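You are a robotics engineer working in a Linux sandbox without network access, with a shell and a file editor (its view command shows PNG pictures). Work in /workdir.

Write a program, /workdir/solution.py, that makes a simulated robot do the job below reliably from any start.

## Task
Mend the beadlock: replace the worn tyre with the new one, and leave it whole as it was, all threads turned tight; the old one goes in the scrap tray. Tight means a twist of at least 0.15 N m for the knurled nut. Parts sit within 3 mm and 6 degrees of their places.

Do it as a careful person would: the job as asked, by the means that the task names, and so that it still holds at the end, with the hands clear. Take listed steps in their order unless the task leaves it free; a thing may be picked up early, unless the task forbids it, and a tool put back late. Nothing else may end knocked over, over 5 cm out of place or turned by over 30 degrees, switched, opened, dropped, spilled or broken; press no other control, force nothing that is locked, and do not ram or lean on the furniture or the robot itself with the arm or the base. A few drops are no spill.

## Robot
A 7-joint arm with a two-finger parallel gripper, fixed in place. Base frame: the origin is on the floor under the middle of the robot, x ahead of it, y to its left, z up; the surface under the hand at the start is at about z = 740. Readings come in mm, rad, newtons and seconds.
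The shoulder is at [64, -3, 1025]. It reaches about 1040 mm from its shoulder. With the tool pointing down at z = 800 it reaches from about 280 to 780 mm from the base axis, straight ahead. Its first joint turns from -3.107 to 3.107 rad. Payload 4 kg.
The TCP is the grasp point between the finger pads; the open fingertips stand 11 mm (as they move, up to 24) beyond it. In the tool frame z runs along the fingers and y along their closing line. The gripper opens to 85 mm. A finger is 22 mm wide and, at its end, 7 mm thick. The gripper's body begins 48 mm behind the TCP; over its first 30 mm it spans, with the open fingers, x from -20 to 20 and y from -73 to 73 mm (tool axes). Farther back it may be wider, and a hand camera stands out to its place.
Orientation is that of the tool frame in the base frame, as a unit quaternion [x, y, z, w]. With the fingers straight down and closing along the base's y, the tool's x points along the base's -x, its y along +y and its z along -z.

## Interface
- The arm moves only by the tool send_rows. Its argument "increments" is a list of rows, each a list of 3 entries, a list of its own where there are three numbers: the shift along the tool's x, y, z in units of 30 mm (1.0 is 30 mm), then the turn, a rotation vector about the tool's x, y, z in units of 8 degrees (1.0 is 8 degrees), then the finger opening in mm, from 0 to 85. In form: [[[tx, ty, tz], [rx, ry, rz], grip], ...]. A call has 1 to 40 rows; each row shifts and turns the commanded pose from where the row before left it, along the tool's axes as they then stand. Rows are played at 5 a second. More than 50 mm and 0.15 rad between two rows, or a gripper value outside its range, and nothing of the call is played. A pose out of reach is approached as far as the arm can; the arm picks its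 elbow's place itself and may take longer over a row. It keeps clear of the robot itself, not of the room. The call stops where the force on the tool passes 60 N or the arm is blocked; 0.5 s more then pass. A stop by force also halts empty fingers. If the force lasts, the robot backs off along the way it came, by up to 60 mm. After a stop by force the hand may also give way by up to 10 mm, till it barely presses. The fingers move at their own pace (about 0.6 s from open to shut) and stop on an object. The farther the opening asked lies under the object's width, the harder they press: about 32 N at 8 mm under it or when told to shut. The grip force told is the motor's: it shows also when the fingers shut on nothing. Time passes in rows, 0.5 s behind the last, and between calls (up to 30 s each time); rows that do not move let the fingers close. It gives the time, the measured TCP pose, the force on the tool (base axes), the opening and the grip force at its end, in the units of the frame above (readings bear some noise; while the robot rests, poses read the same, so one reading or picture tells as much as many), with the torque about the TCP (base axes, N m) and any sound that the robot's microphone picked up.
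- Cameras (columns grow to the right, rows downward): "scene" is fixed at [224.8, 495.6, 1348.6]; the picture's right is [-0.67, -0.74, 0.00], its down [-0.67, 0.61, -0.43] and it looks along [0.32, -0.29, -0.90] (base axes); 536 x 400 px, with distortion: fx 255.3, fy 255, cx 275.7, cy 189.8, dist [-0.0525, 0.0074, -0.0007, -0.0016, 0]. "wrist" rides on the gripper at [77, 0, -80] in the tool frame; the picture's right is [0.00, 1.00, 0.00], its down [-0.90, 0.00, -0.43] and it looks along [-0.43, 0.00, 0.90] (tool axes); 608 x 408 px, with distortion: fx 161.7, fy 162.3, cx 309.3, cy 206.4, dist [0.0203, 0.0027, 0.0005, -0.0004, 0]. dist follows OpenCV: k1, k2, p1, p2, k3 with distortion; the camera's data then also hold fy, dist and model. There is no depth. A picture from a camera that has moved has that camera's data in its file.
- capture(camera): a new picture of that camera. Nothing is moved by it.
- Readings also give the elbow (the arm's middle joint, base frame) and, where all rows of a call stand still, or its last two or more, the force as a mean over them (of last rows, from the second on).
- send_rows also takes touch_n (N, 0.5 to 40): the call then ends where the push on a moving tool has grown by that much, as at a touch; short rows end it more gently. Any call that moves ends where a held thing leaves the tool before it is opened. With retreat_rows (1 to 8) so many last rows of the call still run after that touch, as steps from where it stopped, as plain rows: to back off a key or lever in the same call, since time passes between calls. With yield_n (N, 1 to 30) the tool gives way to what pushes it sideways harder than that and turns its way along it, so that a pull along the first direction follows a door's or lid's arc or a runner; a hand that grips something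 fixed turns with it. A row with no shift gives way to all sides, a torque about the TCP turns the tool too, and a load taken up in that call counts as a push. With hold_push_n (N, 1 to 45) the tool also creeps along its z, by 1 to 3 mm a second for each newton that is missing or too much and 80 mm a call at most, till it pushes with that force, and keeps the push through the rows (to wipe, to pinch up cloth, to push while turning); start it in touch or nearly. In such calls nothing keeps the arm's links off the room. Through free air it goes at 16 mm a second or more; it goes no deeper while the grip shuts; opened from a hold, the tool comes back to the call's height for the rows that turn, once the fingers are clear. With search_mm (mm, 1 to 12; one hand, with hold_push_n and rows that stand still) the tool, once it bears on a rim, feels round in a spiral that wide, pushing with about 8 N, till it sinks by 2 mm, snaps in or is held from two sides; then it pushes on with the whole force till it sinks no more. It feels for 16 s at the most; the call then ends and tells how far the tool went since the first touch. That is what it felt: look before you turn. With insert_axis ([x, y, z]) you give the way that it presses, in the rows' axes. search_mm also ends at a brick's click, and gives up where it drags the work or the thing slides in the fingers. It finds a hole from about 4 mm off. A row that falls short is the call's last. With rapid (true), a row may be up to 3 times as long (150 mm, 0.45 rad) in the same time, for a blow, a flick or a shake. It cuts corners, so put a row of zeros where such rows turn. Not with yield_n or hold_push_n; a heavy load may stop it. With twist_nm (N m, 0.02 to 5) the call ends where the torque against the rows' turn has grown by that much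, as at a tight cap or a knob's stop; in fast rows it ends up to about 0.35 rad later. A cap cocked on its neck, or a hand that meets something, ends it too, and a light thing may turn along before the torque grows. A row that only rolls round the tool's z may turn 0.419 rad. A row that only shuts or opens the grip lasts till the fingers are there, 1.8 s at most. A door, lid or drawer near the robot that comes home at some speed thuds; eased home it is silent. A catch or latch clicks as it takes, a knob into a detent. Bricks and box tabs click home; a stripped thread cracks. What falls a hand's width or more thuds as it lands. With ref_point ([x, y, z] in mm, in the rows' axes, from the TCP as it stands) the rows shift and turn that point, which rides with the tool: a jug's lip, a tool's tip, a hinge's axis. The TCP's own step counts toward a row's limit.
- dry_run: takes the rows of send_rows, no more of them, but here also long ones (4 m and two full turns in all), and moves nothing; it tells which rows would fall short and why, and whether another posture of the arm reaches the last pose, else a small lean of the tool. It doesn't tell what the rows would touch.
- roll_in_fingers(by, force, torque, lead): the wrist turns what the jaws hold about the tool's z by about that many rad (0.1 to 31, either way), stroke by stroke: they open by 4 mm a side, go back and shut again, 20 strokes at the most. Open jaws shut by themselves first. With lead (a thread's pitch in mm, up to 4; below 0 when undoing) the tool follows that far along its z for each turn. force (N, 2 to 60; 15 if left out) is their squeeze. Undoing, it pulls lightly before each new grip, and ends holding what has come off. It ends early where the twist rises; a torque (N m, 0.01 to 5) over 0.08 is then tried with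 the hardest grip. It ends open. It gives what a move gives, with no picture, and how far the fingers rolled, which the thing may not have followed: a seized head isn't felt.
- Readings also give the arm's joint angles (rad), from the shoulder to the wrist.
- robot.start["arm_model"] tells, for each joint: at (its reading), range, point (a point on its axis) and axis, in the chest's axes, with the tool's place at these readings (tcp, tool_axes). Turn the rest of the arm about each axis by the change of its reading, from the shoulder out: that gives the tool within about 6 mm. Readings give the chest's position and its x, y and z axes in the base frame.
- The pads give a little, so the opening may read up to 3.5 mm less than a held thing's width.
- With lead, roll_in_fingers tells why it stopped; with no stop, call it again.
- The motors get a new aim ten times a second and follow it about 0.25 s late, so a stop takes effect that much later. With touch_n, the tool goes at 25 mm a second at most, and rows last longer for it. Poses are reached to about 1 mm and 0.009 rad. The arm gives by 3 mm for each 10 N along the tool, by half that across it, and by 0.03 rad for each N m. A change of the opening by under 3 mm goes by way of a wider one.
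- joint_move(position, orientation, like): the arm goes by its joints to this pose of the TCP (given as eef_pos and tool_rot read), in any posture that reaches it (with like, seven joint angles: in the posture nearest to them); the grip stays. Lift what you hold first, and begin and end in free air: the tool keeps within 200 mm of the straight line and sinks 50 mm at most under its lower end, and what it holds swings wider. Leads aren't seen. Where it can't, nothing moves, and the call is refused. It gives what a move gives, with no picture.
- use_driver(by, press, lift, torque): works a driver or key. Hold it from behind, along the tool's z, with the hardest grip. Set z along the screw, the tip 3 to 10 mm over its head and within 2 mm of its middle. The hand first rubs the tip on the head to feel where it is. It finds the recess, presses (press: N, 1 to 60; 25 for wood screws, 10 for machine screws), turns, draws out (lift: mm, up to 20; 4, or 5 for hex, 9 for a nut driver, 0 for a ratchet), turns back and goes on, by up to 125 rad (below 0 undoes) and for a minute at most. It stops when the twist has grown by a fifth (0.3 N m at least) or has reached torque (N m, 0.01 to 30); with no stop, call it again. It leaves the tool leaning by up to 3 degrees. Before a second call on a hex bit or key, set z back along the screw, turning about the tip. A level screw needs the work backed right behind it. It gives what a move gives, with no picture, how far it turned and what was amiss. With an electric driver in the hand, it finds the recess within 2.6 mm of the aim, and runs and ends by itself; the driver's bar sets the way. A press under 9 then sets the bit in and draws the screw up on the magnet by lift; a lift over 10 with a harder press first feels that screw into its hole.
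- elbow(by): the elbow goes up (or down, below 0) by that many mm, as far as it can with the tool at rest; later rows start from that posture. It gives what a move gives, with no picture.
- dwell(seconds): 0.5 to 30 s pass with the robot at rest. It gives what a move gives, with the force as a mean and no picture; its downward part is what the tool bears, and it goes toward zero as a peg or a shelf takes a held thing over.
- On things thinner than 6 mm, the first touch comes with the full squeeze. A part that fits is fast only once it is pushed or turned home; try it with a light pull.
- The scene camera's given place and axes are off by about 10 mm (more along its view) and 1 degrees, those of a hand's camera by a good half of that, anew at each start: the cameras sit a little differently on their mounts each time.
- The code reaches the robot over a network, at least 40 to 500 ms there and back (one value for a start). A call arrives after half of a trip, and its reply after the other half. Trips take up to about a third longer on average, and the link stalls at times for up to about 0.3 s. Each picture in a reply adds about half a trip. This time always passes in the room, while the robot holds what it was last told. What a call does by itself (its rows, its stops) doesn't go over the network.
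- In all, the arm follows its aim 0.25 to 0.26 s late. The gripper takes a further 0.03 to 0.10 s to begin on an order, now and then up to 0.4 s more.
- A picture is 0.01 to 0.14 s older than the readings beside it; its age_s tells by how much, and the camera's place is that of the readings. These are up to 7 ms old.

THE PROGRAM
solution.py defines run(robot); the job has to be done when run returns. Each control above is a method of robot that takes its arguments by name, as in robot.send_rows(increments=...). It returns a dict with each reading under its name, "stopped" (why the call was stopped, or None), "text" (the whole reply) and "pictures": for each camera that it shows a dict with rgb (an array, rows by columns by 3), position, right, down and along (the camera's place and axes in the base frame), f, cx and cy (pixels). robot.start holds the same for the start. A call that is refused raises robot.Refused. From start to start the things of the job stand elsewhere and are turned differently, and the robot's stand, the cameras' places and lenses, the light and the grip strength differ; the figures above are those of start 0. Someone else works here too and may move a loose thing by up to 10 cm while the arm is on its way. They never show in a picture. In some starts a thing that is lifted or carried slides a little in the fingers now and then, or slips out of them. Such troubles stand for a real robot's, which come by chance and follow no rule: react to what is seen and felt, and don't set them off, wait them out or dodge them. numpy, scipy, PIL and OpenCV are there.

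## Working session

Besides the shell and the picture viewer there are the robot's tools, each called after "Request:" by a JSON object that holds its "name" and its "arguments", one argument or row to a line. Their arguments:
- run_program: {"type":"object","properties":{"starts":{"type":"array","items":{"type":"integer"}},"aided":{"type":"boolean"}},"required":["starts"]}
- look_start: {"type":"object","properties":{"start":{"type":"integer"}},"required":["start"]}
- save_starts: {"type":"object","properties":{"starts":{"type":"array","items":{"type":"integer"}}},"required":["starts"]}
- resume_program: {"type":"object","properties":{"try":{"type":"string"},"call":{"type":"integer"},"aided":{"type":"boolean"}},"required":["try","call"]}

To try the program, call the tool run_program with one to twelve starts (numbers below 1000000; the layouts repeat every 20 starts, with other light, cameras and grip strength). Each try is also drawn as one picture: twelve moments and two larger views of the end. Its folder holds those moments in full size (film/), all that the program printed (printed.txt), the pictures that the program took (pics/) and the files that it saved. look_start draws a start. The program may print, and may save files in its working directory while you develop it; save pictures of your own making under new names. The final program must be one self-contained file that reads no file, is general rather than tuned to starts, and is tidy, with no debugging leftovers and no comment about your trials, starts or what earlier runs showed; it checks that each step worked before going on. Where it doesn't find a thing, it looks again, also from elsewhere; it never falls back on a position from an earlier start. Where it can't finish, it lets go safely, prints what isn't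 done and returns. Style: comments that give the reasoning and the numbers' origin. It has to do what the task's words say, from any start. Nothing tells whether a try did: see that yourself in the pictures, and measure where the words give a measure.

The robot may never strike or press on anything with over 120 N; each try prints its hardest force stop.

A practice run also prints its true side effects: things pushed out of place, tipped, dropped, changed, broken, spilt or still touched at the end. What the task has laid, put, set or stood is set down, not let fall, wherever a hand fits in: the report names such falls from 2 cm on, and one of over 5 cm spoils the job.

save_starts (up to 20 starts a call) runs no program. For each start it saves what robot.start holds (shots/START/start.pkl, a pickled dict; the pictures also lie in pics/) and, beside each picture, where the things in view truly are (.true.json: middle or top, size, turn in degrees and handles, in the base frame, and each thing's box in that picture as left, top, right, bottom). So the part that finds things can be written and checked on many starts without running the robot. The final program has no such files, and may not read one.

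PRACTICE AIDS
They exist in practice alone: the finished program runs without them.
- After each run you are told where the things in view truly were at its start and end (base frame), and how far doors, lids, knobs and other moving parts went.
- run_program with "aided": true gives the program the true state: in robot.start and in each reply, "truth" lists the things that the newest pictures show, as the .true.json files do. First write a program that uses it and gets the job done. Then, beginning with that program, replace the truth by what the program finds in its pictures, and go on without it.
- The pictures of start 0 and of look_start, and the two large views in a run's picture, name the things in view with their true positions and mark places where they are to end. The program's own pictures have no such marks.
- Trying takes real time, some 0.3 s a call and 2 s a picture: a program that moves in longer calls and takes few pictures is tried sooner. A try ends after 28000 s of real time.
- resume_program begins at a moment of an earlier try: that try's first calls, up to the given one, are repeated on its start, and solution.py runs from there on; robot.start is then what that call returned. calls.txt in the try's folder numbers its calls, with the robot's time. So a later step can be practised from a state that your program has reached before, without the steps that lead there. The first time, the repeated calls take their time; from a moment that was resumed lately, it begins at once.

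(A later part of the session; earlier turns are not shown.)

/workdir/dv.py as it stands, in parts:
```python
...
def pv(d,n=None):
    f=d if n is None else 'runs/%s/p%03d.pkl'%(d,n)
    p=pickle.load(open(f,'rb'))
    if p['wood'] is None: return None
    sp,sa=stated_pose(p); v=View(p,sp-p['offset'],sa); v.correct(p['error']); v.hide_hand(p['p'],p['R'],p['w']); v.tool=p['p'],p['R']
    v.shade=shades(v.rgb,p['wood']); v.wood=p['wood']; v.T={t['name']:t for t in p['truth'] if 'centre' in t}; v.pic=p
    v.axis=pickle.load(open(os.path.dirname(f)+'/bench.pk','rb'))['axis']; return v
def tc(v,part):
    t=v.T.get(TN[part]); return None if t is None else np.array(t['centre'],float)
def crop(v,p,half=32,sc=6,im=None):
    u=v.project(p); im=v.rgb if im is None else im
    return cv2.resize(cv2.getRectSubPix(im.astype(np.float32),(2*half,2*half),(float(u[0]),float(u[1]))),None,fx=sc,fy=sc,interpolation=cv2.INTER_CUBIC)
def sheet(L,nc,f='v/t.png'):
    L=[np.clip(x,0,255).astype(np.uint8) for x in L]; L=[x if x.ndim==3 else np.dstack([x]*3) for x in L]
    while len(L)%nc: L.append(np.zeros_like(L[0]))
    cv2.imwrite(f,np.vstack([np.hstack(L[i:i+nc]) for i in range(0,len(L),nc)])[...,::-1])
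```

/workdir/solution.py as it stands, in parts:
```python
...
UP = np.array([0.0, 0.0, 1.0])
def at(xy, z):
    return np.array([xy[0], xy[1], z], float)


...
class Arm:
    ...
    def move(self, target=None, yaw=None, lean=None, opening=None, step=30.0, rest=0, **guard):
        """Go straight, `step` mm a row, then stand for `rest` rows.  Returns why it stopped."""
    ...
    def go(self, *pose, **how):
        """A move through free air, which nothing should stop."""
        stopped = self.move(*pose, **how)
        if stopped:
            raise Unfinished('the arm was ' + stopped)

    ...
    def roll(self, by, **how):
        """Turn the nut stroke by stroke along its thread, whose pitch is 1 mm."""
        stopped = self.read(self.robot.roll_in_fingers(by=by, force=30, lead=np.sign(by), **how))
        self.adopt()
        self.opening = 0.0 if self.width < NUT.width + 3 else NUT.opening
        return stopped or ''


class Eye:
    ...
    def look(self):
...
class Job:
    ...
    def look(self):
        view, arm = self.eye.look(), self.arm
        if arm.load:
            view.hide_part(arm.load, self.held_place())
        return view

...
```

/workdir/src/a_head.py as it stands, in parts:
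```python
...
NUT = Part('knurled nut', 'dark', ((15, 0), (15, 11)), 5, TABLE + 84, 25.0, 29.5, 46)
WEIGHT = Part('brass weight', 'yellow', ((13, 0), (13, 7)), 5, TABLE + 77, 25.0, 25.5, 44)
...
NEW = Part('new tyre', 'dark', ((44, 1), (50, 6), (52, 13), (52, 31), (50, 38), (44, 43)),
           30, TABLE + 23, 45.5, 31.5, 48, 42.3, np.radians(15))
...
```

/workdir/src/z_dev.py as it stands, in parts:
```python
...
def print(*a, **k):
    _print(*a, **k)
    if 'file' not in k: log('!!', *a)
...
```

Request:
{"name": "run_program", "arguments": {
  "starts": [0,1,2,3,4,5,6,7,8,9,10,11],
  "aided": true
}}

```text
start 0: the program ran to its end; ended at 598 s after 215 calls; force stops 0; side effects: none; picture: runs/029_start0/film.png
truly, at the start (base frame, mm): inner rim middle [330.0, 517.0, 772.0], turned 0.0 degrees; new tyre middle [197.0, 461.0, 762.0], turned 83.0 degrees; outer rim middle [330.0, 517.0, 806.0], turned 0.0 degrees; knurled nut middle [330.0, 517.0, 830.0], turned 0.0 degrees; hub cap middle [330.0, 517.0, 842.0], turned 0.0 degrees; worn tyre middle [330.0, 517.0, 785.0], turned 0.0 degrees; scrap tray top [503.0, 573.0, 744.0], turned 35.0 degrees
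truly, at the end (base frame, mm): new tyre middle [311.0, 507.0, 827.0], turned 114.0 degrees; outer rim middle [171.0, 340.0, 751.0], turned -3.0 degrees; brass hub weight middle [399.0, 416.0, 743.0], turned 9.0 degrees; knurled nut middle [241.0, 562.0, 745.0], turned -20.0 degrees; hub cap middle [332.0, 394.0, 746.0], turned -18.0 degrees; worn tyre middle [505.0, 570.0, 766.0], turned 9.0 degrees; scrap tray top [503.0, 574.0, 744.0], turned 35.0 degrees; scrap tray middle [503.0, 574.0, 753.0], turned 35.0 degrees; leaflet middle [407.0, 851.0, 873.0], turned 10.0 degrees; green jerry can middle [694.0, 567.0, 764.0], turned -7.0 degrees
LANDED hub cap off r 122 z 746.0 tilt 0 from hand 2 n 30
LANDED knurled nut off r 100 z 745.0 tilt 0 from hand 20 n 57
LANDED brass hub weight off r 121 z 743.0 tilt 0 from hand 1 n 82
LANDED outer rim back r 238 z 751.0 tilt 0 from hand 92 n 122
LANDED worn tyre off r 0 z 785.0 tilt 0 from hand 40 n 154
LANDED new tyre back r 21 z 827.0 tilt 62 from hand 29 n 206

start 1: the program ran to its end; ended at 622 s after 239 calls; force stops 0; side effects: none; picture: runs/029_start1/film.png
truly, at the start (base frame, mm): inner rim middle [417.0, -430.0, 772.0], turned -90.0 degrees; new tyre middle [455.0, -267.0, 762.0], turned 5.0 degrees; outer rim middle [417.0, -430.0, 806.0], turned -90.0 degrees; knurled nut middle [417.0, -430.0, 830.0], turned -90.0 degrees; hub cap middle [417.0, -430.0, 842.0], turned -90.0 degrees; worn tyre middle [417.0, -430.0, 785.0], turned -90.0 degrees; scrap tray top [474.0, -613.0, 744.0], turned -55.0 degrees
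truly, at the end (base frame, mm): inner rim middle [417.0, -430.0, 772.0], turned -92.0 degrees; new tyre middle [398.0, -356.0, 775.0], turned -25.0 degrees; outer rim middle [281.0, -370.0, 751.0], turned -101.0 degrees; brass hub weight middle [351.0, -322.0, 743.0], turned -159.0 degrees; knurled nut middle [346.0, -429.0, 745.0], turned 97.0 degrees; hub cap middle [319.0, -505.0, 746.0], turned -88.0 degrees; worn tyre middle [476.0, -616.0, 766.0], turned -59.0 degrees; scrap tray top [474.0, -613.0, 744.0], turned -55.0 degrees; scrap tray middle [474.0, -613.0, 753.0], turned -55.0 degrees; leaflet middle [705.0, -442.0, 873.0], turned -92.0 degrees
LANDED hub cap back r 123 z 746.0 tilt 0 from hand 5 n 42
LANDED knurled nut back r 71 z 745.0 tilt 180 from hand 72 n 86
LANDED brass hub weight off r 122 z 743.0 tilt 0 from hand 3 n 107
LANDED outer rim off r 0 z 806.0 tilt 0 from hand 0 n 129
LANDED worn tyre off r 0 z 785.0 tilt 0 from hand 41 n 178
LANDED new tyre back r 76 z 775.0 tilt 21 from hand 41 n 230

start 2: the program ran to its end; ended at 590 s after 233 calls; force stops 0; side effects: none; picture: runs/029_start2/film.png
truly, at the start (base frame, mm): new tyre middle [136.0, 694.0, 762.0], turned -175.0 degrees; outer rim middle [230.0, 567.0, 806.0], turned 0.0 degrees; knurled nut middle [230.0, 567.0, 830.0], turned 0.0 degrees; hub cap middle [230.0, 567.0, 842.0], turned 0.0 degrees; worn tyre middle [230.0, 567.0, 785.0], turned 0.0 degrees; scrap tray top [398.0, 659.0, 744.0], turned 34.0 degrees
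truly, at the end (base frame, mm): inner rim middle [230.0, 567.0, 772.0], turned -3.0 degrees; new tyre middle [128.0, 739.0, 762.0], turned -157.0 degrees; outer rim middle [318.0, 459.0, 751.0], turned -23.0 degrees; brass hub weight middle [111.0, 566.0, 743.0], turned -30.0 degrees; knurled nut middle [182.0, 485.0, 745.0], turned -30.0 degrees; hub cap middle [232.0, 457.0, 746.0], turned -53.0 degrees; worn tyre middle [402.0, 661.0, 766.0], turned -1.0 degrees; scrap tray top [398.0, 659.0, 744.0], turned 34.0 degrees; scrap tray middle [398.0, 659.0, 753.0], turned 34.0 degrees; leaflet middle [336.0, 889.0, 873.0], turned 1.0 degrees; green jerry can middle [594.0, 617.0, 764.0], turned -7.0 degrees; thumb nut middle [607.0, 547.0, 748.0], turned 0.0 degrees; sand ladder middle [620.0, 483.0, 752.0], turned 0.0 degrees; ladder rest middle [620.0, 452.0, 745.0], turned 0.0 degrees; sand ladder middle [620.0, 421.0, 752.0], turned 0.0 degrees
LANDED hub cap off r 109 z 746.0 tilt 0 from hand 10 n 26
LANDED knurled nut off r 94 z 745.0 tilt 180 from hand 28 n 52
LANDED brass hub weight back r 119 z 743.0 tilt 0 from hand 2 n 89
LANDED outer rim back r 0 z 806.0 tilt 0 from hand 1 n 132
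LANDED worn tyre off r 0 z 785.0 tilt 0 from hand 40 n 181
LANDED new tyre back r 200 z 762.0 tilt 0 from hand 232 n 233

start 3: the program ran to its end; ended at 274 s after 48 calls; force stops 0; side effects: ty nut is still touched; picture: runs/029_start3/film.png
truly, at the start (base frame, mm): inner rim middle [417.0, -330.0, 772.0], turned -90.0 degrees; new tyre middle [472.0, -186.0, 762.0], turned -95.0 degrees; outer rim middle [417.0, -330.0, 806.0], turned -90.0 degrees; brass hub weight middle [417.0, -330.0, 820.0], turned -90.0 degrees; knurled nut middle [417.0, -330.0, 830.0], turned -90.0 degrees; hub cap middle [417.0, -330.0, 842.0], turned -90.0 degrees; worn tyre middle [417.0, -330.0, 785.0], turned -90.0 degrees; scrap tray top [359.0, -487.0, 744.0], turned -96.0 degrees; red fuse middle [509.0, 179.0, 756.0], turned -90.0 degrees; narrow terminal plug middle [565.0, 183.0, 758.0], turned -90.0 degrees; relay middle [619.0, 187.0, 761.0], turned -90.0 degrees; fuse holder middle [567.0, 217.0, 747.0], turned -90.0 degrees; blue fuse middle [509.0, 255.0, 756.0], turned -90.0 degrees; wide terminal plug middle [565.0, 243.0, 758.0], turned -90.0 degrees; radio module middle [619.0, 245.0, 754.0], turned -90.0 degrees
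truly, at the end (base frame, mm): inner rim middle [417.0, -330.0, 772.0], turned -90.0 degrees; new tyre middle [472.0, -186.0, 762.0], turned -95.0 degrees; outer rim middle [417.0, -330.0, 806.0], turned -90.0 degrees; brass hub weight middle [417.0, -330.0, 820.0], turned -90.0 degrees; knurled nut middle [417.0, -330.0, 883.0], turned 32.0 degrees; hub cap middle [483.0, -417.0, 746.0], turned -4.0 degrees; worn tyre middle [417.0, -330.0, 785.0], turned -90.0 degrees; scrap tray top [359.0, -487.0, 744.0], turned -96.0 degrees; scrap tray middle [359.0, -487.0, 753.0], turned -96.0 degrees; leaflet middle [745.0, -390.0, 873.0], turned -100.0 degrees; green jerry can middle [467.0, -694.0, 764.0], turned -97.0 degrees; thumb nut middle [397.0, -707.0, 748.0], turned -90.0 degrees; sand ladder middle [333.0, -720.0, 752.0], turned -90.0 degrees; ladder rest middle [302.0, -720.0, 745.0], turned -90.0 degrees; sand ladder middle [271.0, -720.0, 752.0], turned -90.0 degrees
LANDED hub cap off r 108 z 746.0 tilt 0 from hand 11 n 26
^
  File "solution.py", line 494, in go
    stopped = self.move(*pose, **how)
  File "solution.py", line 480, in move
    stopped = self.read(self.robot.send_rows(increments=rows[:40], **guard))
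                        ~~~~~~~~~~~~~~~~~~~~^^^^^^^^^^^^^^^^^^^^^^^^^^^^^^^
  File "solution.py", line 1129, in call
    o = getattr(s.r, name)(**kw); s.n += 1
           ~~~~~~~~~~~~^^
Refused: the rows must be a list of 1 to 40 entries

start 4: the program ran to its end; ended at 821 s after 188 calls; force stops 0; side effects: none; picture: runs/029_start4/film.png
truly, at the start (base frame, mm): new tyre middle [180.0, 515.0, 762.0], turned 168.0 degrees; outer rim middle [330.0, 467.0, 806.0], turned 0.0 degrees; knurled nut middle [330.0, 467.0, 830.0], turned 0.0 degrees; hub cap middle [330.0, 467.0, 842.0], turned 0.0 degrees; worn tyre middle [330.0, 467.0, 785.0], turned 0.0 degrees; scrap tray top [486.0, 518.0, 744.0], turned 9.0 degrees; red fuse middle [-179.0, 559.0, 756.0], turned 0.0 degrees; narrow terminal plug middle [-183.0, 615.0, 758.0], turned 0.0 degrees
truly, at the end (base frame, mm): inner rim middle [330.0, 467.0, 772.0], turned 0.0 degrees; new tyre middle [180.0, 515.0, 762.0], turned 168.0 degrees; outer rim middle [330.0, 467.0, 806.0], turned 0.0 degrees; brass hub weight middle [350.0, 439.0, 811.0], turned 16.0 degrees; knurled nut middle [223.0, 406.0, 745.0], turned 141.0 degrees; hub cap middle [331.0, 348.0, 746.0], turned -9.0 degrees; worn tyre middle [330.0, 467.0, 785.0], turned 0.0 degrees; scrap tray top [486.0, 518.0, 744.0], turned 9.0 degrees; scrap tray middle [486.0, 518.0, 753.0], turned 9.0 degrees; leaflet middle [385.0, 761.0, 873.0], turned 7.0 degrees; green jerry can middle [694.0, 517.0, 764.0], turned -7.0 degrees; thumb nut middle [707.0, 447.0, 748.0], turned 0.0 degrees; sand ladder middle [720.0, 383.0, 752.0], turned 0.0 degrees; ladder rest middle [720.0, 352.0, 745.0], turned 0.0 degrees;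 sand ladder middle [720.0, 321.0, 752.0], turned 0.0 degrees; red jerry can middle [760.0, 510.0, 764.0], turned 4.0 degrees
LANDED hub cap back r 118 z 746.0 tilt 0 from hand 0 n 42
knurled nut: it slipped out of the fingers; trying again
LANDED knurled nut back r 0 z 836.0 tilt 0 from hand 0 n 101
knurled nut: it did not come off its thread; trying again
LANDED brass hub weight back r 33 z 811.0 tilt 0 from hand 35 n 176

start 5: the program ran to its end; ended at 319 s after 66 calls; force stops 0; side effects: ty nut is still touched; picture: runs/029_start5/film.png
truly, at the start (base frame, mm): new tyre middle [278.0, 477.0, 762.0], turned 26.0 degrees; outer rim middle [430.0, 517.0, 806.0], turned 0.0 degrees; brass hub weight middle [430.0, 517.0, 820.0], turned 0.0 degrees; knurled nut middle [430.0, 517.0, 830.0], turned 0.0 degrees; hub cap middle [430.0, 517.0, 842.0], turned 0.0 degrees; worn tyre middle [430.0, 517.0, 785.0], turned 0.0 degrees; scrap tray top [594.0, 423.0, 744.0], turned 5.0 degrees
truly, at the end (base frame, mm): inner rim middle [430.0, 517.0, 772.0], turned 0.0 degrees; new tyre middle [278.0, 477.0, 762.0], turned 26.0 degrees; outer rim middle [430.0, 517.0, 806.0], turned 0.0 degrees; brass hub weight middle [430.0, 517.0, 820.0], turned 0.0 degrees; knurled nut middle [430.0, 516.0, 884.0], turned 99.0 degrees; hub cap middle [431.0, 392.0, 746.0], turned -34.0 degrees; worn tyre middle [430.0, 517.0, 785.0], turned 0.0 degrees; scrap tray top [594.0, 423.0, 744.0], turned 5.0 degrees; scrap tray middle [594.0, 423.0, 753.0], turned 5.0 degrees; leaflet middle [475.0, 791.0, 873.0], turned -3.0 degrees; thumb nut middle [807.0, 497.0, 748.0], turned 0.0 degrees; sand ladder middle [820.0, 433.0, 752.0], turned 0.0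 degrees; ladder rest middle [820.0, 402.0, 745.0], turned 0.0 degrees; sand ladder middle [820.0, 371.0, 752.0], turned 0.0 degrees
LANDED hub cap back r 124 z 746.0 tilt 0 from hand 4 n 42
^
  File "solution.py", line 494, in go
    stopped = self.move(*pose, **how)
  File "solution.py", line 480, in move
    stopped = self.read(self.robot.send_rows(increments=rows[:40], **guard))
                        ~~~~~~~~~~~~~~~~~~~~^^^^^^^^^^^^^^^^^^^^^^^^^^^^^^^
  File "solution.py", line 1129, in call
    o = getattr(s.r, name)(**kw); s.n += 1
           ~~~~~~~~~~~~^^
Refused: the rows must be a list of 1 to 40 entries

start 6: the program ran to its end; ended at 1386 s after 209 calls; force stops 0; side effects: none; picture: runs/029_start6/film.png
truly, at the start (base frame, mm): inner rim middle [330.0, 467.0, 772.0], turned 0.0 degrees; new tyre middle [201.0, 462.0, 762.0], turned 179.0 degrees; outer rim middle [330.0, 467.0, 806.0], turned 0.0 degrees; knurled nut middle [330.0, 467.0, 830.0], turned 0.0 degrees; hub cap middle [330.0, 467.0, 842.0], turned 0.0 degrees; worn tyre middle [330.0, 467.0, 785.0], turned 0.0 degrees; scrap tray top [526.0, 480.0, 744.0], turned 14.0 degrees; leaflet middle [391.0, 701.0, 873.0], turned -6.0 degrees
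truly, at the end (base frame, mm): inner rim middle [330.0, 467.0, 772.0], turned 0.0 degrees; new tyre middle [201.0, 462.0, 762.0], turned 179.0 degrees; outer rim middle [330.0, 467.0, 806.0], turned 0.0 degrees; brass hub weight middle [330.0, 467.0, 820.0], turned 0.0 degrees; knurled nut middle [330.0, 467.0, 836.0], turned 161.0 degrees; hub cap middle [411.0, 425.0, 748.0], turned -37.0 degrees; worn tyre middle [330.0, 467.0, 785.0], turned 0.0 degrees; scrap tray top [526.0, 480.0, 744.0], turned 14.0 degrees; leaflet middle [391.0, 701.0, 873.0], turned -6.0 degrees; scrap tray middle [526.0, 480.0, 753.0], turned 14.0 degrees; green jerry can middle [694.0, 517.0, 764.0], turned -7.0 degrees; thumb nut middle [707.0, 447.0, 748.0], turned 0.0 degrees; sand ladder middle [720.0, 383.0, 752.0], turned 0.0 degrees; ladder rest middle [720.0, 352.0, 745.0], turned 0.0 degrees; sand ladder middle [720.0, 321.0, 752.0], turned 0.0 degrees
LANDED hub cap back r 91 z 748.0 tilt 85 from hand 89 n 46
LANDED knurled nut back r 0 z 836.0 tilt 0 from hand 2 n 92
knurled nut: it did not come off its thread; trying again
knurled nut: it did not come off its thread; trying again
knurled nut: it did not come off its thread; trying again
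knurled nut: it did not come off its thread; trying again
knurled nut: it did not come off its thread; trying again
knurled nut: it did not come off its thread; trying again
knurled nut: it did not come off its thread; trying again
Traceback (most recent call last):
  File "solution.py", line 1186, in run
    try: _run(Spy(robot))
         ~~~~^^^^^^^^^^^^
  File "solution.py", line 1088, in run
    job.attempt(job.scrap if part == WORN else job.take_off, part)
    ~~~~~~~~~~~^^^^^^^^^^^^^^^^^^^^^^^^^^^^^^^^^^^^^^^^^^^^^^^^^^^
  File "solution.py", line 889, in attempt
    raise Unfinished('the %s failed time and again' % part.name)
<run_path>.Unfinished: the knurled nut failed time and again

start 7: the program ran to its end; ended at 346 s after 83 calls; force stops 0; side effects: none; picture: runs/029_start7/film.png
truly, at the start (base frame, mm): inner rim middle [330.0, 567.0, 772.0], turned 0.0 degrees; new tyre middle [119.0, 613.0, 762.0], turned 69.0 degrees; outer rim middle [330.0, 567.0, 806.0], turned 0.0 degrees; knurled nut middle [330.0, 567.0, 830.0], turned 0.0 degrees; hub cap middle [330.0, 567.0, 842.0], turned 0.0 degrees; worn tyre middle [330.0, 567.0, 785.0], turned 0.0 degrees; scrap tray top [527.0, 577.0, 744.0], turned 13.0 degrees
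truly, at the end (base frame, mm): inner rim middle [330.0, 567.0, 772.0], turned 0.0 degrees; new tyre middle [119.0, 613.0, 762.0], turned 69.0 degrees; outer rim middle [330.0, 567.0, 806.0], turned 0.0 degrees; brass hub weight middle [330.0, 567.0, 820.0], turned 0.0 degrees; knurled nut middle [298.0, 555.0, 813.0], turned 10.0 degrees; hub cap middle [339.0, 447.0, 746.0], turned -38.0 degrees; worn tyre middle [330.0, 567.0, 785.0], turned 0.0 degrees; scrap tray top [527.0, 577.0, 744.0], turned 13.0 degrees; scrap tray middle [527.0, 577.0, 753.0], turned 13.0 degrees; leaflet middle [336.0, 837.0, 873.0], turned -4.0 degrees; green jerry can middle [694.0, 617.0, 764.0], turned -7.0 degrees; thumb nut middle [707.0, 547.0, 748.0], turned 0.0 degrees
LANDED hub cap back r 120 z 746.0 tilt 0 from hand 0 n 44
LANDED knurled nut off r 34 z 813.0 tilt 0 from hand 86 n 71

start 8: the program ran to its end; ended at 429 s after 125 calls; force stops 0; side effects: none; picture: runs/029_start8/film.png
truly, at the start (base frame, mm): inner rim middle [417.0, -380.0, 772.0], turned -90.0 degrees; new tyre middle [516.0, -255.0, 762.0], turned 3.0 degrees; outer rim middle [417.0, -380.0, 806.0], turned -90.0 degrees; knurled nut middle [417.0, -380.0, 830.0], turned -90.0 degrees; hub cap middle [417.0, -380.0, 842.0], turned -90.0 degrees; worn tyre middle [417.0, -380.0, 785.0], turned -90.0 degrees; scrap tray top [366.0, -559.0, 744.0], turned -113.0 degrees
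truly, at the end (base frame, mm): inner rim middle [417.0, -380.0, 772.0], turned -90.0 degrees; new tyre middle [516.0, -255.0, 762.0], turned 3.0 degrees; outer rim middle [417.0, -380.0, 806.0], turned -90.0 degrees; brass hub weight middle [403.0, -346.0, 811.0], turned -98.0 degrees; knurled nut middle [319.0, -316.0, 745.0], turned 108.0 degrees; hub cap middle [299.0, -379.0, 746.0], turned -97.0 degrees; worn tyre middle [417.0, -380.0, 785.0], turned -90.0 degrees; scrap tray top [366.0, -559.0, 744.0], turned -113.0 degrees; scrap tray middle [366.0, -559.0, 753.0], turned -113.0 degrees; leaflet middle [738.0, -410.0, 873.0], turned -79.0 degrees; green jerry can middle [467.0, -744.0, 764.0], turned -97.0 degrees; thumb nut middle [397.0, -757.0, 748.0], turned -90.0 degrees
LANDED hub cap off r 118 z 746.0 tilt 0 from hand 0 n 30
LANDED knurled nut back r 117 z 745.0 tilt 0 from hand 72 n 74
LANDED brass hub weight back r 36 z 811.0 tilt 3 from hand 37 n 113

start 9: the program ran to its end; ended at 286 s after 54 calls; force stops 0; side effects: ty nut is still touched; picture: runs/029_start9/film.png
truly, at the start (base frame, mm): inner rim middle [230.0, 517.0, 772.0], turned 0.0 degrees; new tyre middle [80.0, 573.0, 762.0], turned 134.0 degrees; outer rim middle [230.0, 517.0, 806.0], turned 0.0 degrees; knurled nut middle [230.0, 517.0, 830.0], turned 0.0 degrees; hub cap middle [230.0, 517.0, 842.0], turned 0.0 degrees; worn tyre middle [230.0, 517.0, 785.0], turned 0.0 degrees; scrap tray top [392.0, 576.0, 744.0], turned 15.0 degrees; scrap tray middle [392.0, 576.0, 753.0], turned 15.0 degrees
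truly, at the end (base frame, mm): inner rim middle [230.0, 517.0, 772.0], turned 0.0 degrees; new tyre middle [80.0, 573.0, 762.0], turned 134.0 degrees; outer rim middle [230.0, 517.0, 806.0], turned 0.0 degrees; brass hub weight middle [230.0, 517.0, 820.0], turned 0.0 degrees; knurled nut middle [231.0, 517.0, 883.0], turned 97.0 degrees; hub cap middle [228.0, 396.0, 746.0], turned -51.0 degrees; worn tyre middle [230.0, 517.0, 785.0], turned 0.0 degrees; scrap tray top [392.0, 576.0, 744.0], turned 15.0 degrees; scrap tray middle [392.0, 576.0, 753.0], turned 15.0 degrees; leaflet middle [357.0, 844.0, 873.0], turned 17.0 degrees; green jerry can middle [594.0, 567.0, 764.0], turned -7.0 degrees; thumb nut middle [607.0, 497.0, 748.0], turned 0.0 degrees; sand ladder middle [620.0, 433.0, 752.0], turned 0.0 degrees; ladder rest middle [620.0, 402.0, 745.0], turned 0.0 degrees; sand ladder middle [620.0, 371.0, 752.0], turned 0.0 degrees
LANDED hub cap off r 120 z 746.0 tilt 0 from hand 2 n 30
^
  File "solution.py", line 494, in go
    stopped = self.move(*pose, **how)
  File "solution.py", line 480, in move
    stopped = self.read(self.robot.send_rows(increments=rows[:40], **guard))
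                        ~~~~~~~~~~~~~~~~~~~~^^^^^^^^^^^^^^^^^^^^^^^^^^^^^^^
  File "solution.py", line 1129, in call
    o = getattr(s.r, name)(**kw); s.n += 1
           ~~~~~~~~~~~~^^
Refused: the rows must be a list of 1 to 40 entries

start 10: the program ran to its end; ended at 297 s after 50 calls; force stops 0; side effects: ty nut is still touched; picture: runs/029_start10/film.png
truly, at the start (base frame, mm): inner rim middle [330.0, 517.0, 772.0], turned 0.0 degrees; new tyre middle [180.0, 583.0, 762.0], turned 13.0 degrees; outer rim middle [330.0, 517.0, 806.0], turned 0.0 degrees; brass hub weight middle [330.0, 517.0, 820.0], turned 0.0 degrees; knurled nut middle [330.0, 517.0, 830.0], turned 0.0 degrees; hub cap middle [330.0, 517.0, 842.0], turned 0.0 degrees; worn tyre middle [330.0, 517.0, 785.0], turned 0.0 degrees; scrap tray top [480.0, 500.0, 744.0], turned -6.0 degrees; scrap tray middle [480.0, 500.0, 753.0], turned -6.0 degrees; sand ladder middle [720.0, 371.0, 752.0], turned 0.0 degrees; ladder rest middle [720.0, 402.0, 745.0], turned 0.0 degrees; sand ladder middle [720.0, 433.0, 752.0], turned 0.0 degrees
truly, at the end (base frame, mm): inner rim middle [330.0, 517.0, 772.0], turned 0.0 degrees; new tyre middle [180.0, 583.0, 762.0], turned 13.0 degrees; outer rim middle [330.0, 517.0, 806.0], turned 0.0 degrees; brass hub weight middle [330.0, 517.0, 820.0], turned 0.0 degrees; knurled nut middle [330.0, 517.0, 883.0], turned 94.0 degrees; hub cap middle [343.0, 316.0, 748.0], turned -99.0 degrees; worn tyre middle [330.0, 517.0, 785.0], turned 0.0 degrees; scrap tray top [480.0, 500.0, 744.0], turned -6.0 degrees; scrap tray middle [480.0, 500.0, 753.0], turned -6.0 degrees; leaflet middle [404.0, 865.0, 873.0], turned -18.0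 degrees; green jerry can middle [694.0, 567.0, 764.0], turned -7.0 degrees; thumb nut middle [707.0, 497.0, 748.0], turned 0.0 degrees; sand ladder middle [720.0, 433.0, 752.0], turned 0.0 degrees; ladder rest middle [720.0, 402.0, 745.0], turned 0.0 degrees; sand ladder middle [720.0, 371.0, 752.0], turned 0.0 degrees
LANDED hub cap off r 201 z 748.0 tilt 85 from hand 83 n 26
^
  File "solution.py", line 494, in go
    stopped = self.move(*pose, **how)
  File "solution.py", line 480, in move
    stopped = self.read(self.robot.send_rows(increments=rows[:40], **guard))
                        ~~~~~~~~~~~~~~~~~~~~^^^^^^^^^^^^^^^^^^^^^^^^^^^^^^^
  File "solution.py", line 1129, in call
    o = getattr(s.r, name)(**kw); s.n += 1
           ~~~~~~~~~~~~^^
Refused: the rows must be a list of 1 to 40 entries

start 11: the program ran to its end; ended at 614 s after 240 calls; force stops 0; side effects: none; picture: runs/029_start11/film.png
truly, at the start (base frame, mm): inner rim middle [330.0, 517.0, 772.0], turned 0.0 degrees; new tyre middle [178.0, 573.0, 762.0], turned -173.0 degrees; outer rim middle [330.0, 517.0, 806.0], turned 0.0 degrees; knurled nut middle [330.0, 517.0, 830.0], turned 0.0 degrees; hub cap middle [330.0, 517.0, 842.0], turned 0.0 degrees; worn tyre middle [330.0, 517.0, 785.0], turned 0.0 degrees; scrap tray top [517.0, 454.0, 744.0], turned 13.0 degrees; scrap tray middle [517.0, 454.0, 753.0], turned 13.0 degrees
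truly, at the end (base frame, mm): inner rim middle [330.0, 517.0, 772.0], turned 3.0 degrees; new tyre middle [231.0, 538.0, 762.0], turned -176.0 degrees; outer rim middle [201.0, 384.0, 751.0], turned 8.0 degrees; brass hub weight middle [297.0, 455.0, 743.0], turned -39.0 degrees; knurled nut middle [220.0, 462.0, 745.0], turned 168.0 degrees; hub cap middle [330.0, 395.0, 746.0], turned -14.0 degrees; worn tyre middle [521.0, 456.0, 766.0], turned -10.0 degrees; scrap tray middle [517.0, 454.0, 753.0], turned 13.0 degrees; leaflet middle [400.0, 860.0, 873.0], turned 8.0 degrees
LANDED hub cap off r 121 z 746.0 tilt 0 from hand 0 n 26
LANDED knurled nut back r 122 z 745.0 tilt 0 from hand 122 n 70
LANDED brass hub weight back r 70 z 743.0 tilt 180 from hand 70 n 110
LANDED outer rim back r 150 z 751.0 tilt 0 from hand 10 n 147
LANDED worn tyre off r 0 z 785.0 tilt 0 from hand 41 n 179
LANDED new tyre back r 100 z 762.0 tilt 0 from hand 98 n 231
```

```bash
cd /workdir && cat > a.py <<'E'
from dv import *
L=[]
for d,n,part in (('029_start4',176,WEIGHT),('029_start7',71,NUT),('029_start1',230,NEW),('029_start0',206,NEW)):
    fs=[f for f in sorted(glob.glob('runs/%s/p*.pkl'%d)) if int(f[-7:-4])>n][:3]
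    for f in fs:
        v=pv(f); c=tc(v,part); print(f,v.tool[0],c)
        L.append(crop(v,c,70,3))
sheet(L,3)
E
python3 a.py; grep -A12 'LANDED knurled' runs/029_start6/log.txt | head -5; grep ' roll ' runs/029_start6/log.txt | sed -n 1,8p | cut -c1-330
```

```text
runs/029_start4/p179.pkl [350.5 438.9 866.1] [350. 439. 811.]
runs/029_start4/p183.pkl [348.7 440.1 865.3] [350. 439. 811.]
runs/029_start4/p187.pkl [351.3 437.6 866.5] [350. 439. 811.]
runs/029_start7/p074.pkl [299.5 554.8 867.7] [298. 555. 813.]
runs/029_start7/p078.pkl [299.1 554.8 867.9] [298. 555. 813.]
runs/029_start7/p082.pkl [298.8 555.8 898.6] [298. 555. 813.]
runs/029_start1/p233.pkl [ 398.1 -355.6  905.7] [ 398. -356.  775.]
runs/029_start1/p236.pkl [ 399.1 -355.9  903.9] [ 398. -356.  775.]
runs/029_start1/p239.pkl [ 399.1 -356.3  904.7] [ 398. -356.  775.]
runs/029_start0/p209.pkl [310.7 506.6 905.3] [311. 507. 827.]
runs/029_start0/p212.pkl [310.6 506.2 905.3] [311. 507. 827.]
runs/029_start0/p215.pkl [309.7 506.4 905.5] [311. 507. 827.]
!! LANDED knurled nut back r 0 z 836.0 tilt 0 from hand 2 n 92
93 t351 send 29r g85  -> 330.0 466.1 904.4 y-3.13 F -0.4 0.0 -0.0 w85.1 
94 t352 send 3r g85  -> 329.9 466.5 891.0 y-3.13 F 0.2 0.2 -0.3 w85.1 
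95 PIC inn[330,467,772] y0 t0 new[201,462,762] y179 t0 rim[330,467,806] y0 t0 wgt[330,467,820] y0 t0 nut[330,467,836] y164 t0 cap[411,425,748] y-37 t85 worn[330,467,785] y0 t0 tray[526,480,753] y14 t0
96 t353 send 1r g85  -> 329.6 467.1 905.8 y-3.13 F -0.3 0.6 0.0 w85.1 
63 t161 roll {'by': -31, 'force': 30, 'lead': np.int64(-1)} -> 329.9 466.8 851.6 y-1.73 F -0.2 -0.1 -0.1 w44.6 fingers rolled: -14.504 / strokes: 6
64 t232 roll {'by': -31, 'force': 30, 'lead': np.int64(-1)} -> 330.2 466.5 853.3 y-1.72 F -0.1 0.1 -0.1 w44.6 fingers rolled: -12.566 / strokes: 5
65 t300 roll {'by': -31, 'force': 30, 'lead': np.int64(-1)} -> 330.8 467.0 860.2 y-1.91 F 0.3 0.9 0.4 w29.7 fingers rolled: -12.392 / strokes: 5 / stopped: it has come off its thread and is still held
110 t414 roll {'by': -31, 'force': 30, 'lead': np.int64(-1)} -> 330.4 466.6 859.8 y2.33 F -0.4 0.2 0.1 w43.4 fingers rolled: -5.323 / strokes: 5 / stopped: it turns too hard, or the strokes slip, at about 0.51 N m
111 t479 roll {'by': -31, 'force': 30, 'lead': np.int64(-1)} -> 330.2 467.2 865.7 y1.36 F 0.8 0.4 0.4 w5.4 fingers rolled: -6.37 / strokes: 7 / stopped: the grip shut on nothing
112 t495 roll {'by': -31, 'force': 30, 'lead': np.int64(-1)} -> 330.0 468.3 867.8 y1.85 F -0.1 -0.1 0.3 w11.9 fingers rolled: -0.332 / strokes: 2 / stopped: it turns too hard, or the strokes slip, at about 0.11 N m
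113 t498 roll {'by': -31, 'force': 30, 'lead': np.int64(-1)} -> 330.0 468.3 867.9 y1.85 F 0.2 0.3 0.1 w0.0 fingers rolled: 0.0 / strokes: 0 / stopped: the jaws are shut, and hold nothing
114 t500 roll {'by': -31, 'force': 30, 'lead': np.int64(-1)} -> 330.0 468.3 867.9 y1.85 F 0.0 0.1 -0.0 w0.0 fingers rolled: 0.0 / strokes: 0 / stopped: the jaws are shut, and hold nothing
```

View /workdir/v/t.png

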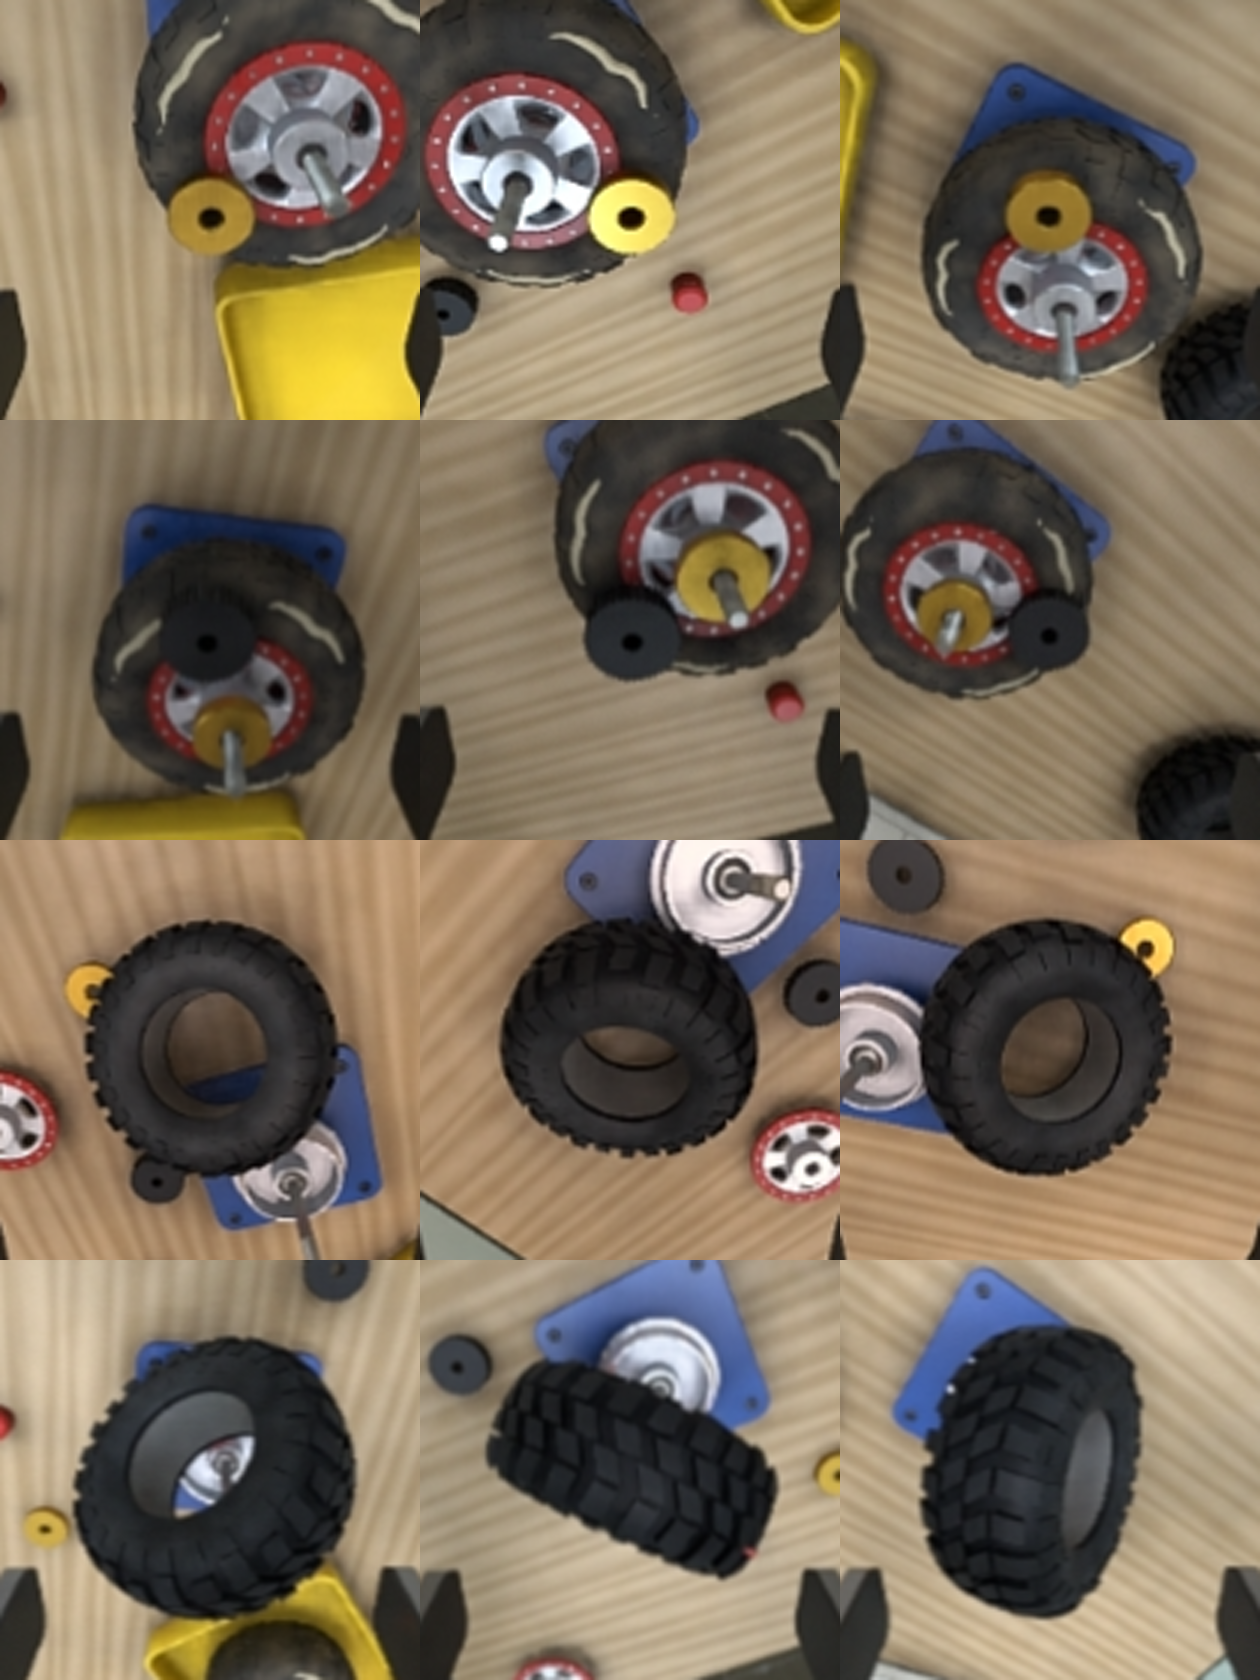

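```bash
cd /workdir && sed -n '/LANDED knurled/,/LANDED brass/p' runs/029_start4/log.txt | grep -v 'PIC\|best_yaw' | cut -c1-230 | sed -n 8,48p; echo; sed -n '/LANDED knurled/,$p' runs/029_start6/log.txt | cut -c1-200 | sed -n 14,24p
```

```text
110 t383 send 17r g85  -> 330.2 466.8 905.3 y-1.04 F -0.0 -0.0 -0.1 w84.6 
111 t384 send 3r g85  -> 330.0 466.5 891.4 y-1.04 F -0.1 -0.1 -0.3 w84.6 
113 t385 send 1r g85  -> 330.8 467.2 904.8 y-1.04 F 0.4 -0.5 -0.9 w84.6 
>> take_off knurled nut
114 t387 send 6r g60  -> 330.3 466.3 905.1 y-0.52 F -0.2 0.1 -0.2 w60.1 
     level_on_spindle knurled nut [330.4 466.7] = 831.69 
116 t389 send 1r g46  -> 330.5 466.5 901.2 y-0.52 F -0.8 -0.5 0.5 w46.1 
117 t391 send 9r g46 touch_n=7 -> 330.0 467.0 856.2 y-0.52 F -0.5 0.2 -1.4 w46.1 
118 t393 send 4r g0  -> 330.1 467.1 856.3 y-0.52 F 0.0 0.2 0.1 w29.9 
119 t444 roll {'by': -31, 'force': 30, 'lead': np.int64(-1)} -> 330.6 466.1 857.8 y2.05 F 0.1 0.1 -0.2 w44.8 fingers rolled: -6.178 / strokes: 6 / stopped: it turns too hard, or the strokes slip, at about 0.69 N m
120 t509 roll {'by': -31, 'force': 30, 'lead': np.int64(-1)} -> 326.2 464.2 860.7 y-2.52 F 0.2 0.0 -0.0 w67.8 fingers rolled: -4.922 / strokes: 8 / stopped: it turns too hard, or the strokes slip, at about 0.68 N m
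121 t543 roll {'by': -31, 'force': 30, 'lead': np.int64(-1)} -> 329.8 463.8 865.7 y1.52 F 0.7 0.7 0.9 w4.9 fingers rolled: -0.925 / strokes: 3 / stopped: the grip shut on nothing
122 t557 roll {'by': -31, 'force': 30, 'lead': np.int64(-1)} -> 329.5 463.5 867.8 y1.83 F 0.4 0.0 1.6 w0.0 fingers rolled: -0.192 / strokes: 1 / stopped: the grip shut on nothing
123 t560 roll {'by': -31, 'force': 30, 'lead': np.int64(-1)} -> 329.5 463.6 867.8 y1.83 F 0.0 0.2 -0.2 w0.0 fingers rolled: 0.0 / strokes: 0 / stopped: the jaws are shut, and hold nothing
124 t562 roll {'by': -31, 'force': 30, 'lead': np.int64(-1)} -> 329.5 463.6 867.8 y1.83 F 0.1 -0.1 0.2 w0.0 fingers rolled: 0.0 / strokes: 0 / stopped: the jaws are shut, and hold nothing
125 t564 roll {'by': -31, 'force': 30, 'lead': np.int64(-1)} -> 329.5 463.6 867.8 y1.83 F -0.1 0.0 -0.1 w0.0 fingers rolled: 0.0 / strokes: 0 / stopped: the jaws are shut, and hold nothing
126 t566 send 3r g46  -> 329.4 463.7 868.0 y1.83 F -0.0 -0.0 0.2 w45.6 
127 t567 send 4r g46  -> 328.7 462.6 913.0 y1.83 F 0.5 0.2 0.5 w45.6 
128 t568 join  -> 328.9 462.5 912.2 y1.83 F 0.4 0.0 0.7 w45.6 
!! knurled nut: it did not come off its thread; trying again
>> take_off knurled nut
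129 t572 send 19r g60  -> 330.1 466.4 903.9 y-0.51 F -0.1 -0.3 0.3 w60.8 
     level_on_spindle knurled nut [330.4 466.7] = 831.63 
131 t574 send 1r g46  -> 330.4 466.6 900.7 y-0.51 F 0.0 -0.7 -1.2 w45.5 
132 t577 send 9r g46 touch_n=7 -> 329.8 466.1 854.6 y-0.51 F 0.0 -0.4 -0.4 w45.5 
133 t578 send 4r g0  -> 330.0 466.8 855.1 y-0.51 F 1.3 1.2 0.1 w29.5 
134 t662 roll {'by': -31, 'force': 30, 'lead': np.int64(-1)} -> 330.2 467.3 857.3 y1.68 F 0.1 0.2 0.1 w44.8 fingers rolled: -8.849 / strokes: 10 / stopped: it turns too hard, or the strokes slip, at about 0.66 N m
135 t730 roll {'by': -31, 'force': 30, 'lead': np.int64(-1)} -> 331.1 468.8 865.2 y-1.63 F 0.3 0.6 -0.2 w29.2 fingers rolled: -9.076 / strokes: 8 / stopped: it has come off its thread and is still held
136 t732 send 2r g0 touch_n=15 -> 331.2 468.8 872.8 y-1.63 F -0.5 -0.1 -0.5 w29.2 
137 t733 send 2r g0  -> 331.5 469.6 905.6 y-1.63 F 0.2 0.1 -0.8 w29.2 
138 t734 join  -> 331.3 468.7 904.8 y-1.63 F -0.1 0.0 0.3 w29.2 
     free_spot knurled nut = (222.4,406.7;740.0) 
139 t742 send 38r g0  -> 221.9 406.7 904.9 y-0.36 F 0.4 -0.1 0.0 w29.2 
     still_free knurled nut (222.4,406.7;740.0) = True 
     HELD knurled nut true [ 2.2 -0.1] dz -4.4 tilt 0 seen [0. 0.] 0.00 0.00
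142 t744 send 6r g0  -> 222.6 408.1 816.0 y-0.36 F 0.0 0.0 0.3 w29.2 
143 t746 send 8r g0 touch_n=5 -> 222.1 405.8 775.6 y-0.36 F 0.0 0.2 -0.1 w29.2 
144 t748 send 10r g0 touch_n=5.0 -> 221.3 406.2 769.0 y-0.36 F -0.4 -0.7 0.4 w29.2 stopped in row 7: TOUCH
     set_down (222.4,406.7;740.0) -0.37 791.00 = 4.00 
145 t750 send 3r g46  -> 221.4 406.2 769.0 y-0.36 F 0.1 -0.1 0.1 w45.8 
146 t751 send 3r g46  -> 223.1 407.3 814.8 y-0.36 F -0.4 0.5 -0.4 w45.8 

>> take_off knurled nut
     best_yaw knurled nut (330.0,467.0;830.5) -0.52 = -0.52 
105 t367 send 6r g60  -> 331.0 466.5 904.7 y-0.52 F -0.3 0.0 -0.3 w60.4 
106 PIC inn[330,467,772] y0 t0 new[201,462,762] y179 t0 rim[330,467,806] y0 t0 wgt[330,467,820] y0 t0 nut[330,467,836] y164 t0 cap[411,425,748] y-37 t85 worn[330,467,785] y0 t0 tray[526,480,753] y14 t
     level_on_spindle knurled nut [330.  466.6] = 833.33 
107 t369 send 1r g46  -> 330.7 466.3 903.7 y-0.52 F -0.4 -0.8 -0.9 w46.1 
108 t372 send 9r g46 touch_n=7 -> 330.5 466.0 857.3 y-0.52 F 0.5 -0.7 -0.2 w46.1 
109 t374 send 4r g0  -> 330.8 466.5 857.7 y-0.52 F 1.3 1.4 -0.1 w29.4 
110 t414 roll {'by': -31, 'force': 30, 'lead': np.int64(-1)} -> 330.4 466.6 859.8 y2.33 F -0.4 0.2 0.1 w43.4 fingers rolled: -5.323 / strokes: 5 / stopped: it turns too hard, or the strokes slip, at a
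111 t479 roll {'by': -31, 'force': 30, 'lead': np.int64(-1)} -> 330.2 467.2 865.7 y1.36 F 0.8 0.4 0.4 w5.4 fingers rolled: -6.37 / strokes: 7 / stopped: the grip shut on nothing
112 t495 roll {'by': -31, 'force': 30, 'lead': np.int64(-1)} -> 330.0 468.3 867.8 y1.85 F -0.1 -0.1 0.3 w11.9 fingers rolled: -0.332 / strokes: 2 / stopped: it turns too hard, or the strokes slip, at 
```

```bash
cd /workdir && cat > src/x_exp2.py <<'E'

def run(robot):
    job = Job(robot); arm = job.arm; arm.opening = 0.0
    z = arm.position[2]
    arm.move(arm.aim + 12 * UP, step=1.5, touch_n=8); arm.go(rest=3); job.eye.look()
    if arm.position[2] > z + 9: return
    arm.go(at(arm.aim, z), rest=2)
    arm.roll(7); job.eye.look()
    for _ in range(2):
        if 'come off' in arm.roll(-31): break
    job.eye.look()
E
cat src/[a-d]_*.py src/x_exp2.py src/z_dev.py > solution.py; python3 -m py_compile solution.py
```

```text
(no output)
```

Request:
{"name": "resume_program", "arguments": {
  "try": "runs/029_start6",
  "call": 109,
  "aided": true
}}

```text
start 6: the program ran to its end; ended at 377 s after 3 calls; force stops 0; side effects: ty nut is still touched; picture: runs/030_start6/film.png
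truly, at the start (base frame, mm): inner rim middle [330.0, 467.0, 772.0], turned 0.0 degrees; new tyre middle [201.0, 462.0, 762.0], turned 179.0 degrees; outer rim middle [330.0, 467.0, 806.0], turned 0.0 degrees; knurled nut middle [330.0, 467.0, 830.0], turned 0.0 degrees; hub cap middle [330.0, 467.0, 842.0], turned 0.0 degrees; worn tyre middle [330.0, 467.0, 785.0], turned 0.0 degrees; scrap tray top [526.0, 480.0, 744.0], turned 14.0 degrees; leaflet middle [391.0, 701.0, 873.0], turned -6.0 degrees
truly, at the end (base frame, mm): inner rim middle [330.0, 467.0, 772.0], turned 0.0 degrees; new tyre middle [201.0, 462.0, 762.0], turned 179.0 degrees; outer rim middle [330.0, 467.0, 806.0], turned 0.0 degrees; brass hub weight middle [330.0, 467.0, 820.0], turned 0.0 degrees; knurled nut middle [330.0, 466.0, 847.0], turned 164.0 degrees; hub cap middle [411.0, 425.0, 748.0], turned -37.0 degrees; worn tyre middle [330.0, 467.0, 785.0], turned 0.0 degrees; scrap tray top [526.0, 480.0, 744.0], turned 14.0 degrees; scrap tray middle [526.0, 480.0, 753.0], turned 14.0 degrees; leaflet middle [391.0, 701.0, 873.0], turned -6.0 degrees; green jerry can middle [694.0, 517.0, 764.0], turned -7.0 degrees; thumb nut middle [707.0, 447.0, 748.0], turned 0.0 degrees; sand ladder middle [720.0, 383.0, 752.0], turned 0.0 degrees; ladder rest middle [720.0, 352.0, 745.0], turned 0.0 degrees; sand ladder middle [720.0, 321.0, 752.0], turned 0.0 degrees
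```

```bash
cd /workdir && cut -c1-230 runs/030_start6/log.txt
```

```text
1 t376 send 8r g0 touch_n=8 -> 330.1 466.4 869.6 y-0.52 F 0.4 -0.5 0.3 w29.1 
2 t377 send 3r g0  -> 330.2 466.3 869.4 y-0.52 F -0.3 -0.0 -0.0 w29.1 
3 PIC inn[330,467,772] y0 t0 new[201,462,762] y179 t0 rim[330,467,806] y0 t0 wgt[330,467,820] y0 t0 nut[330,466,847] y164 t0 cap[411,425,748] y-37 t85 worn[330,467,785] y0 t0 tray[526,480,753] y14 t0
```

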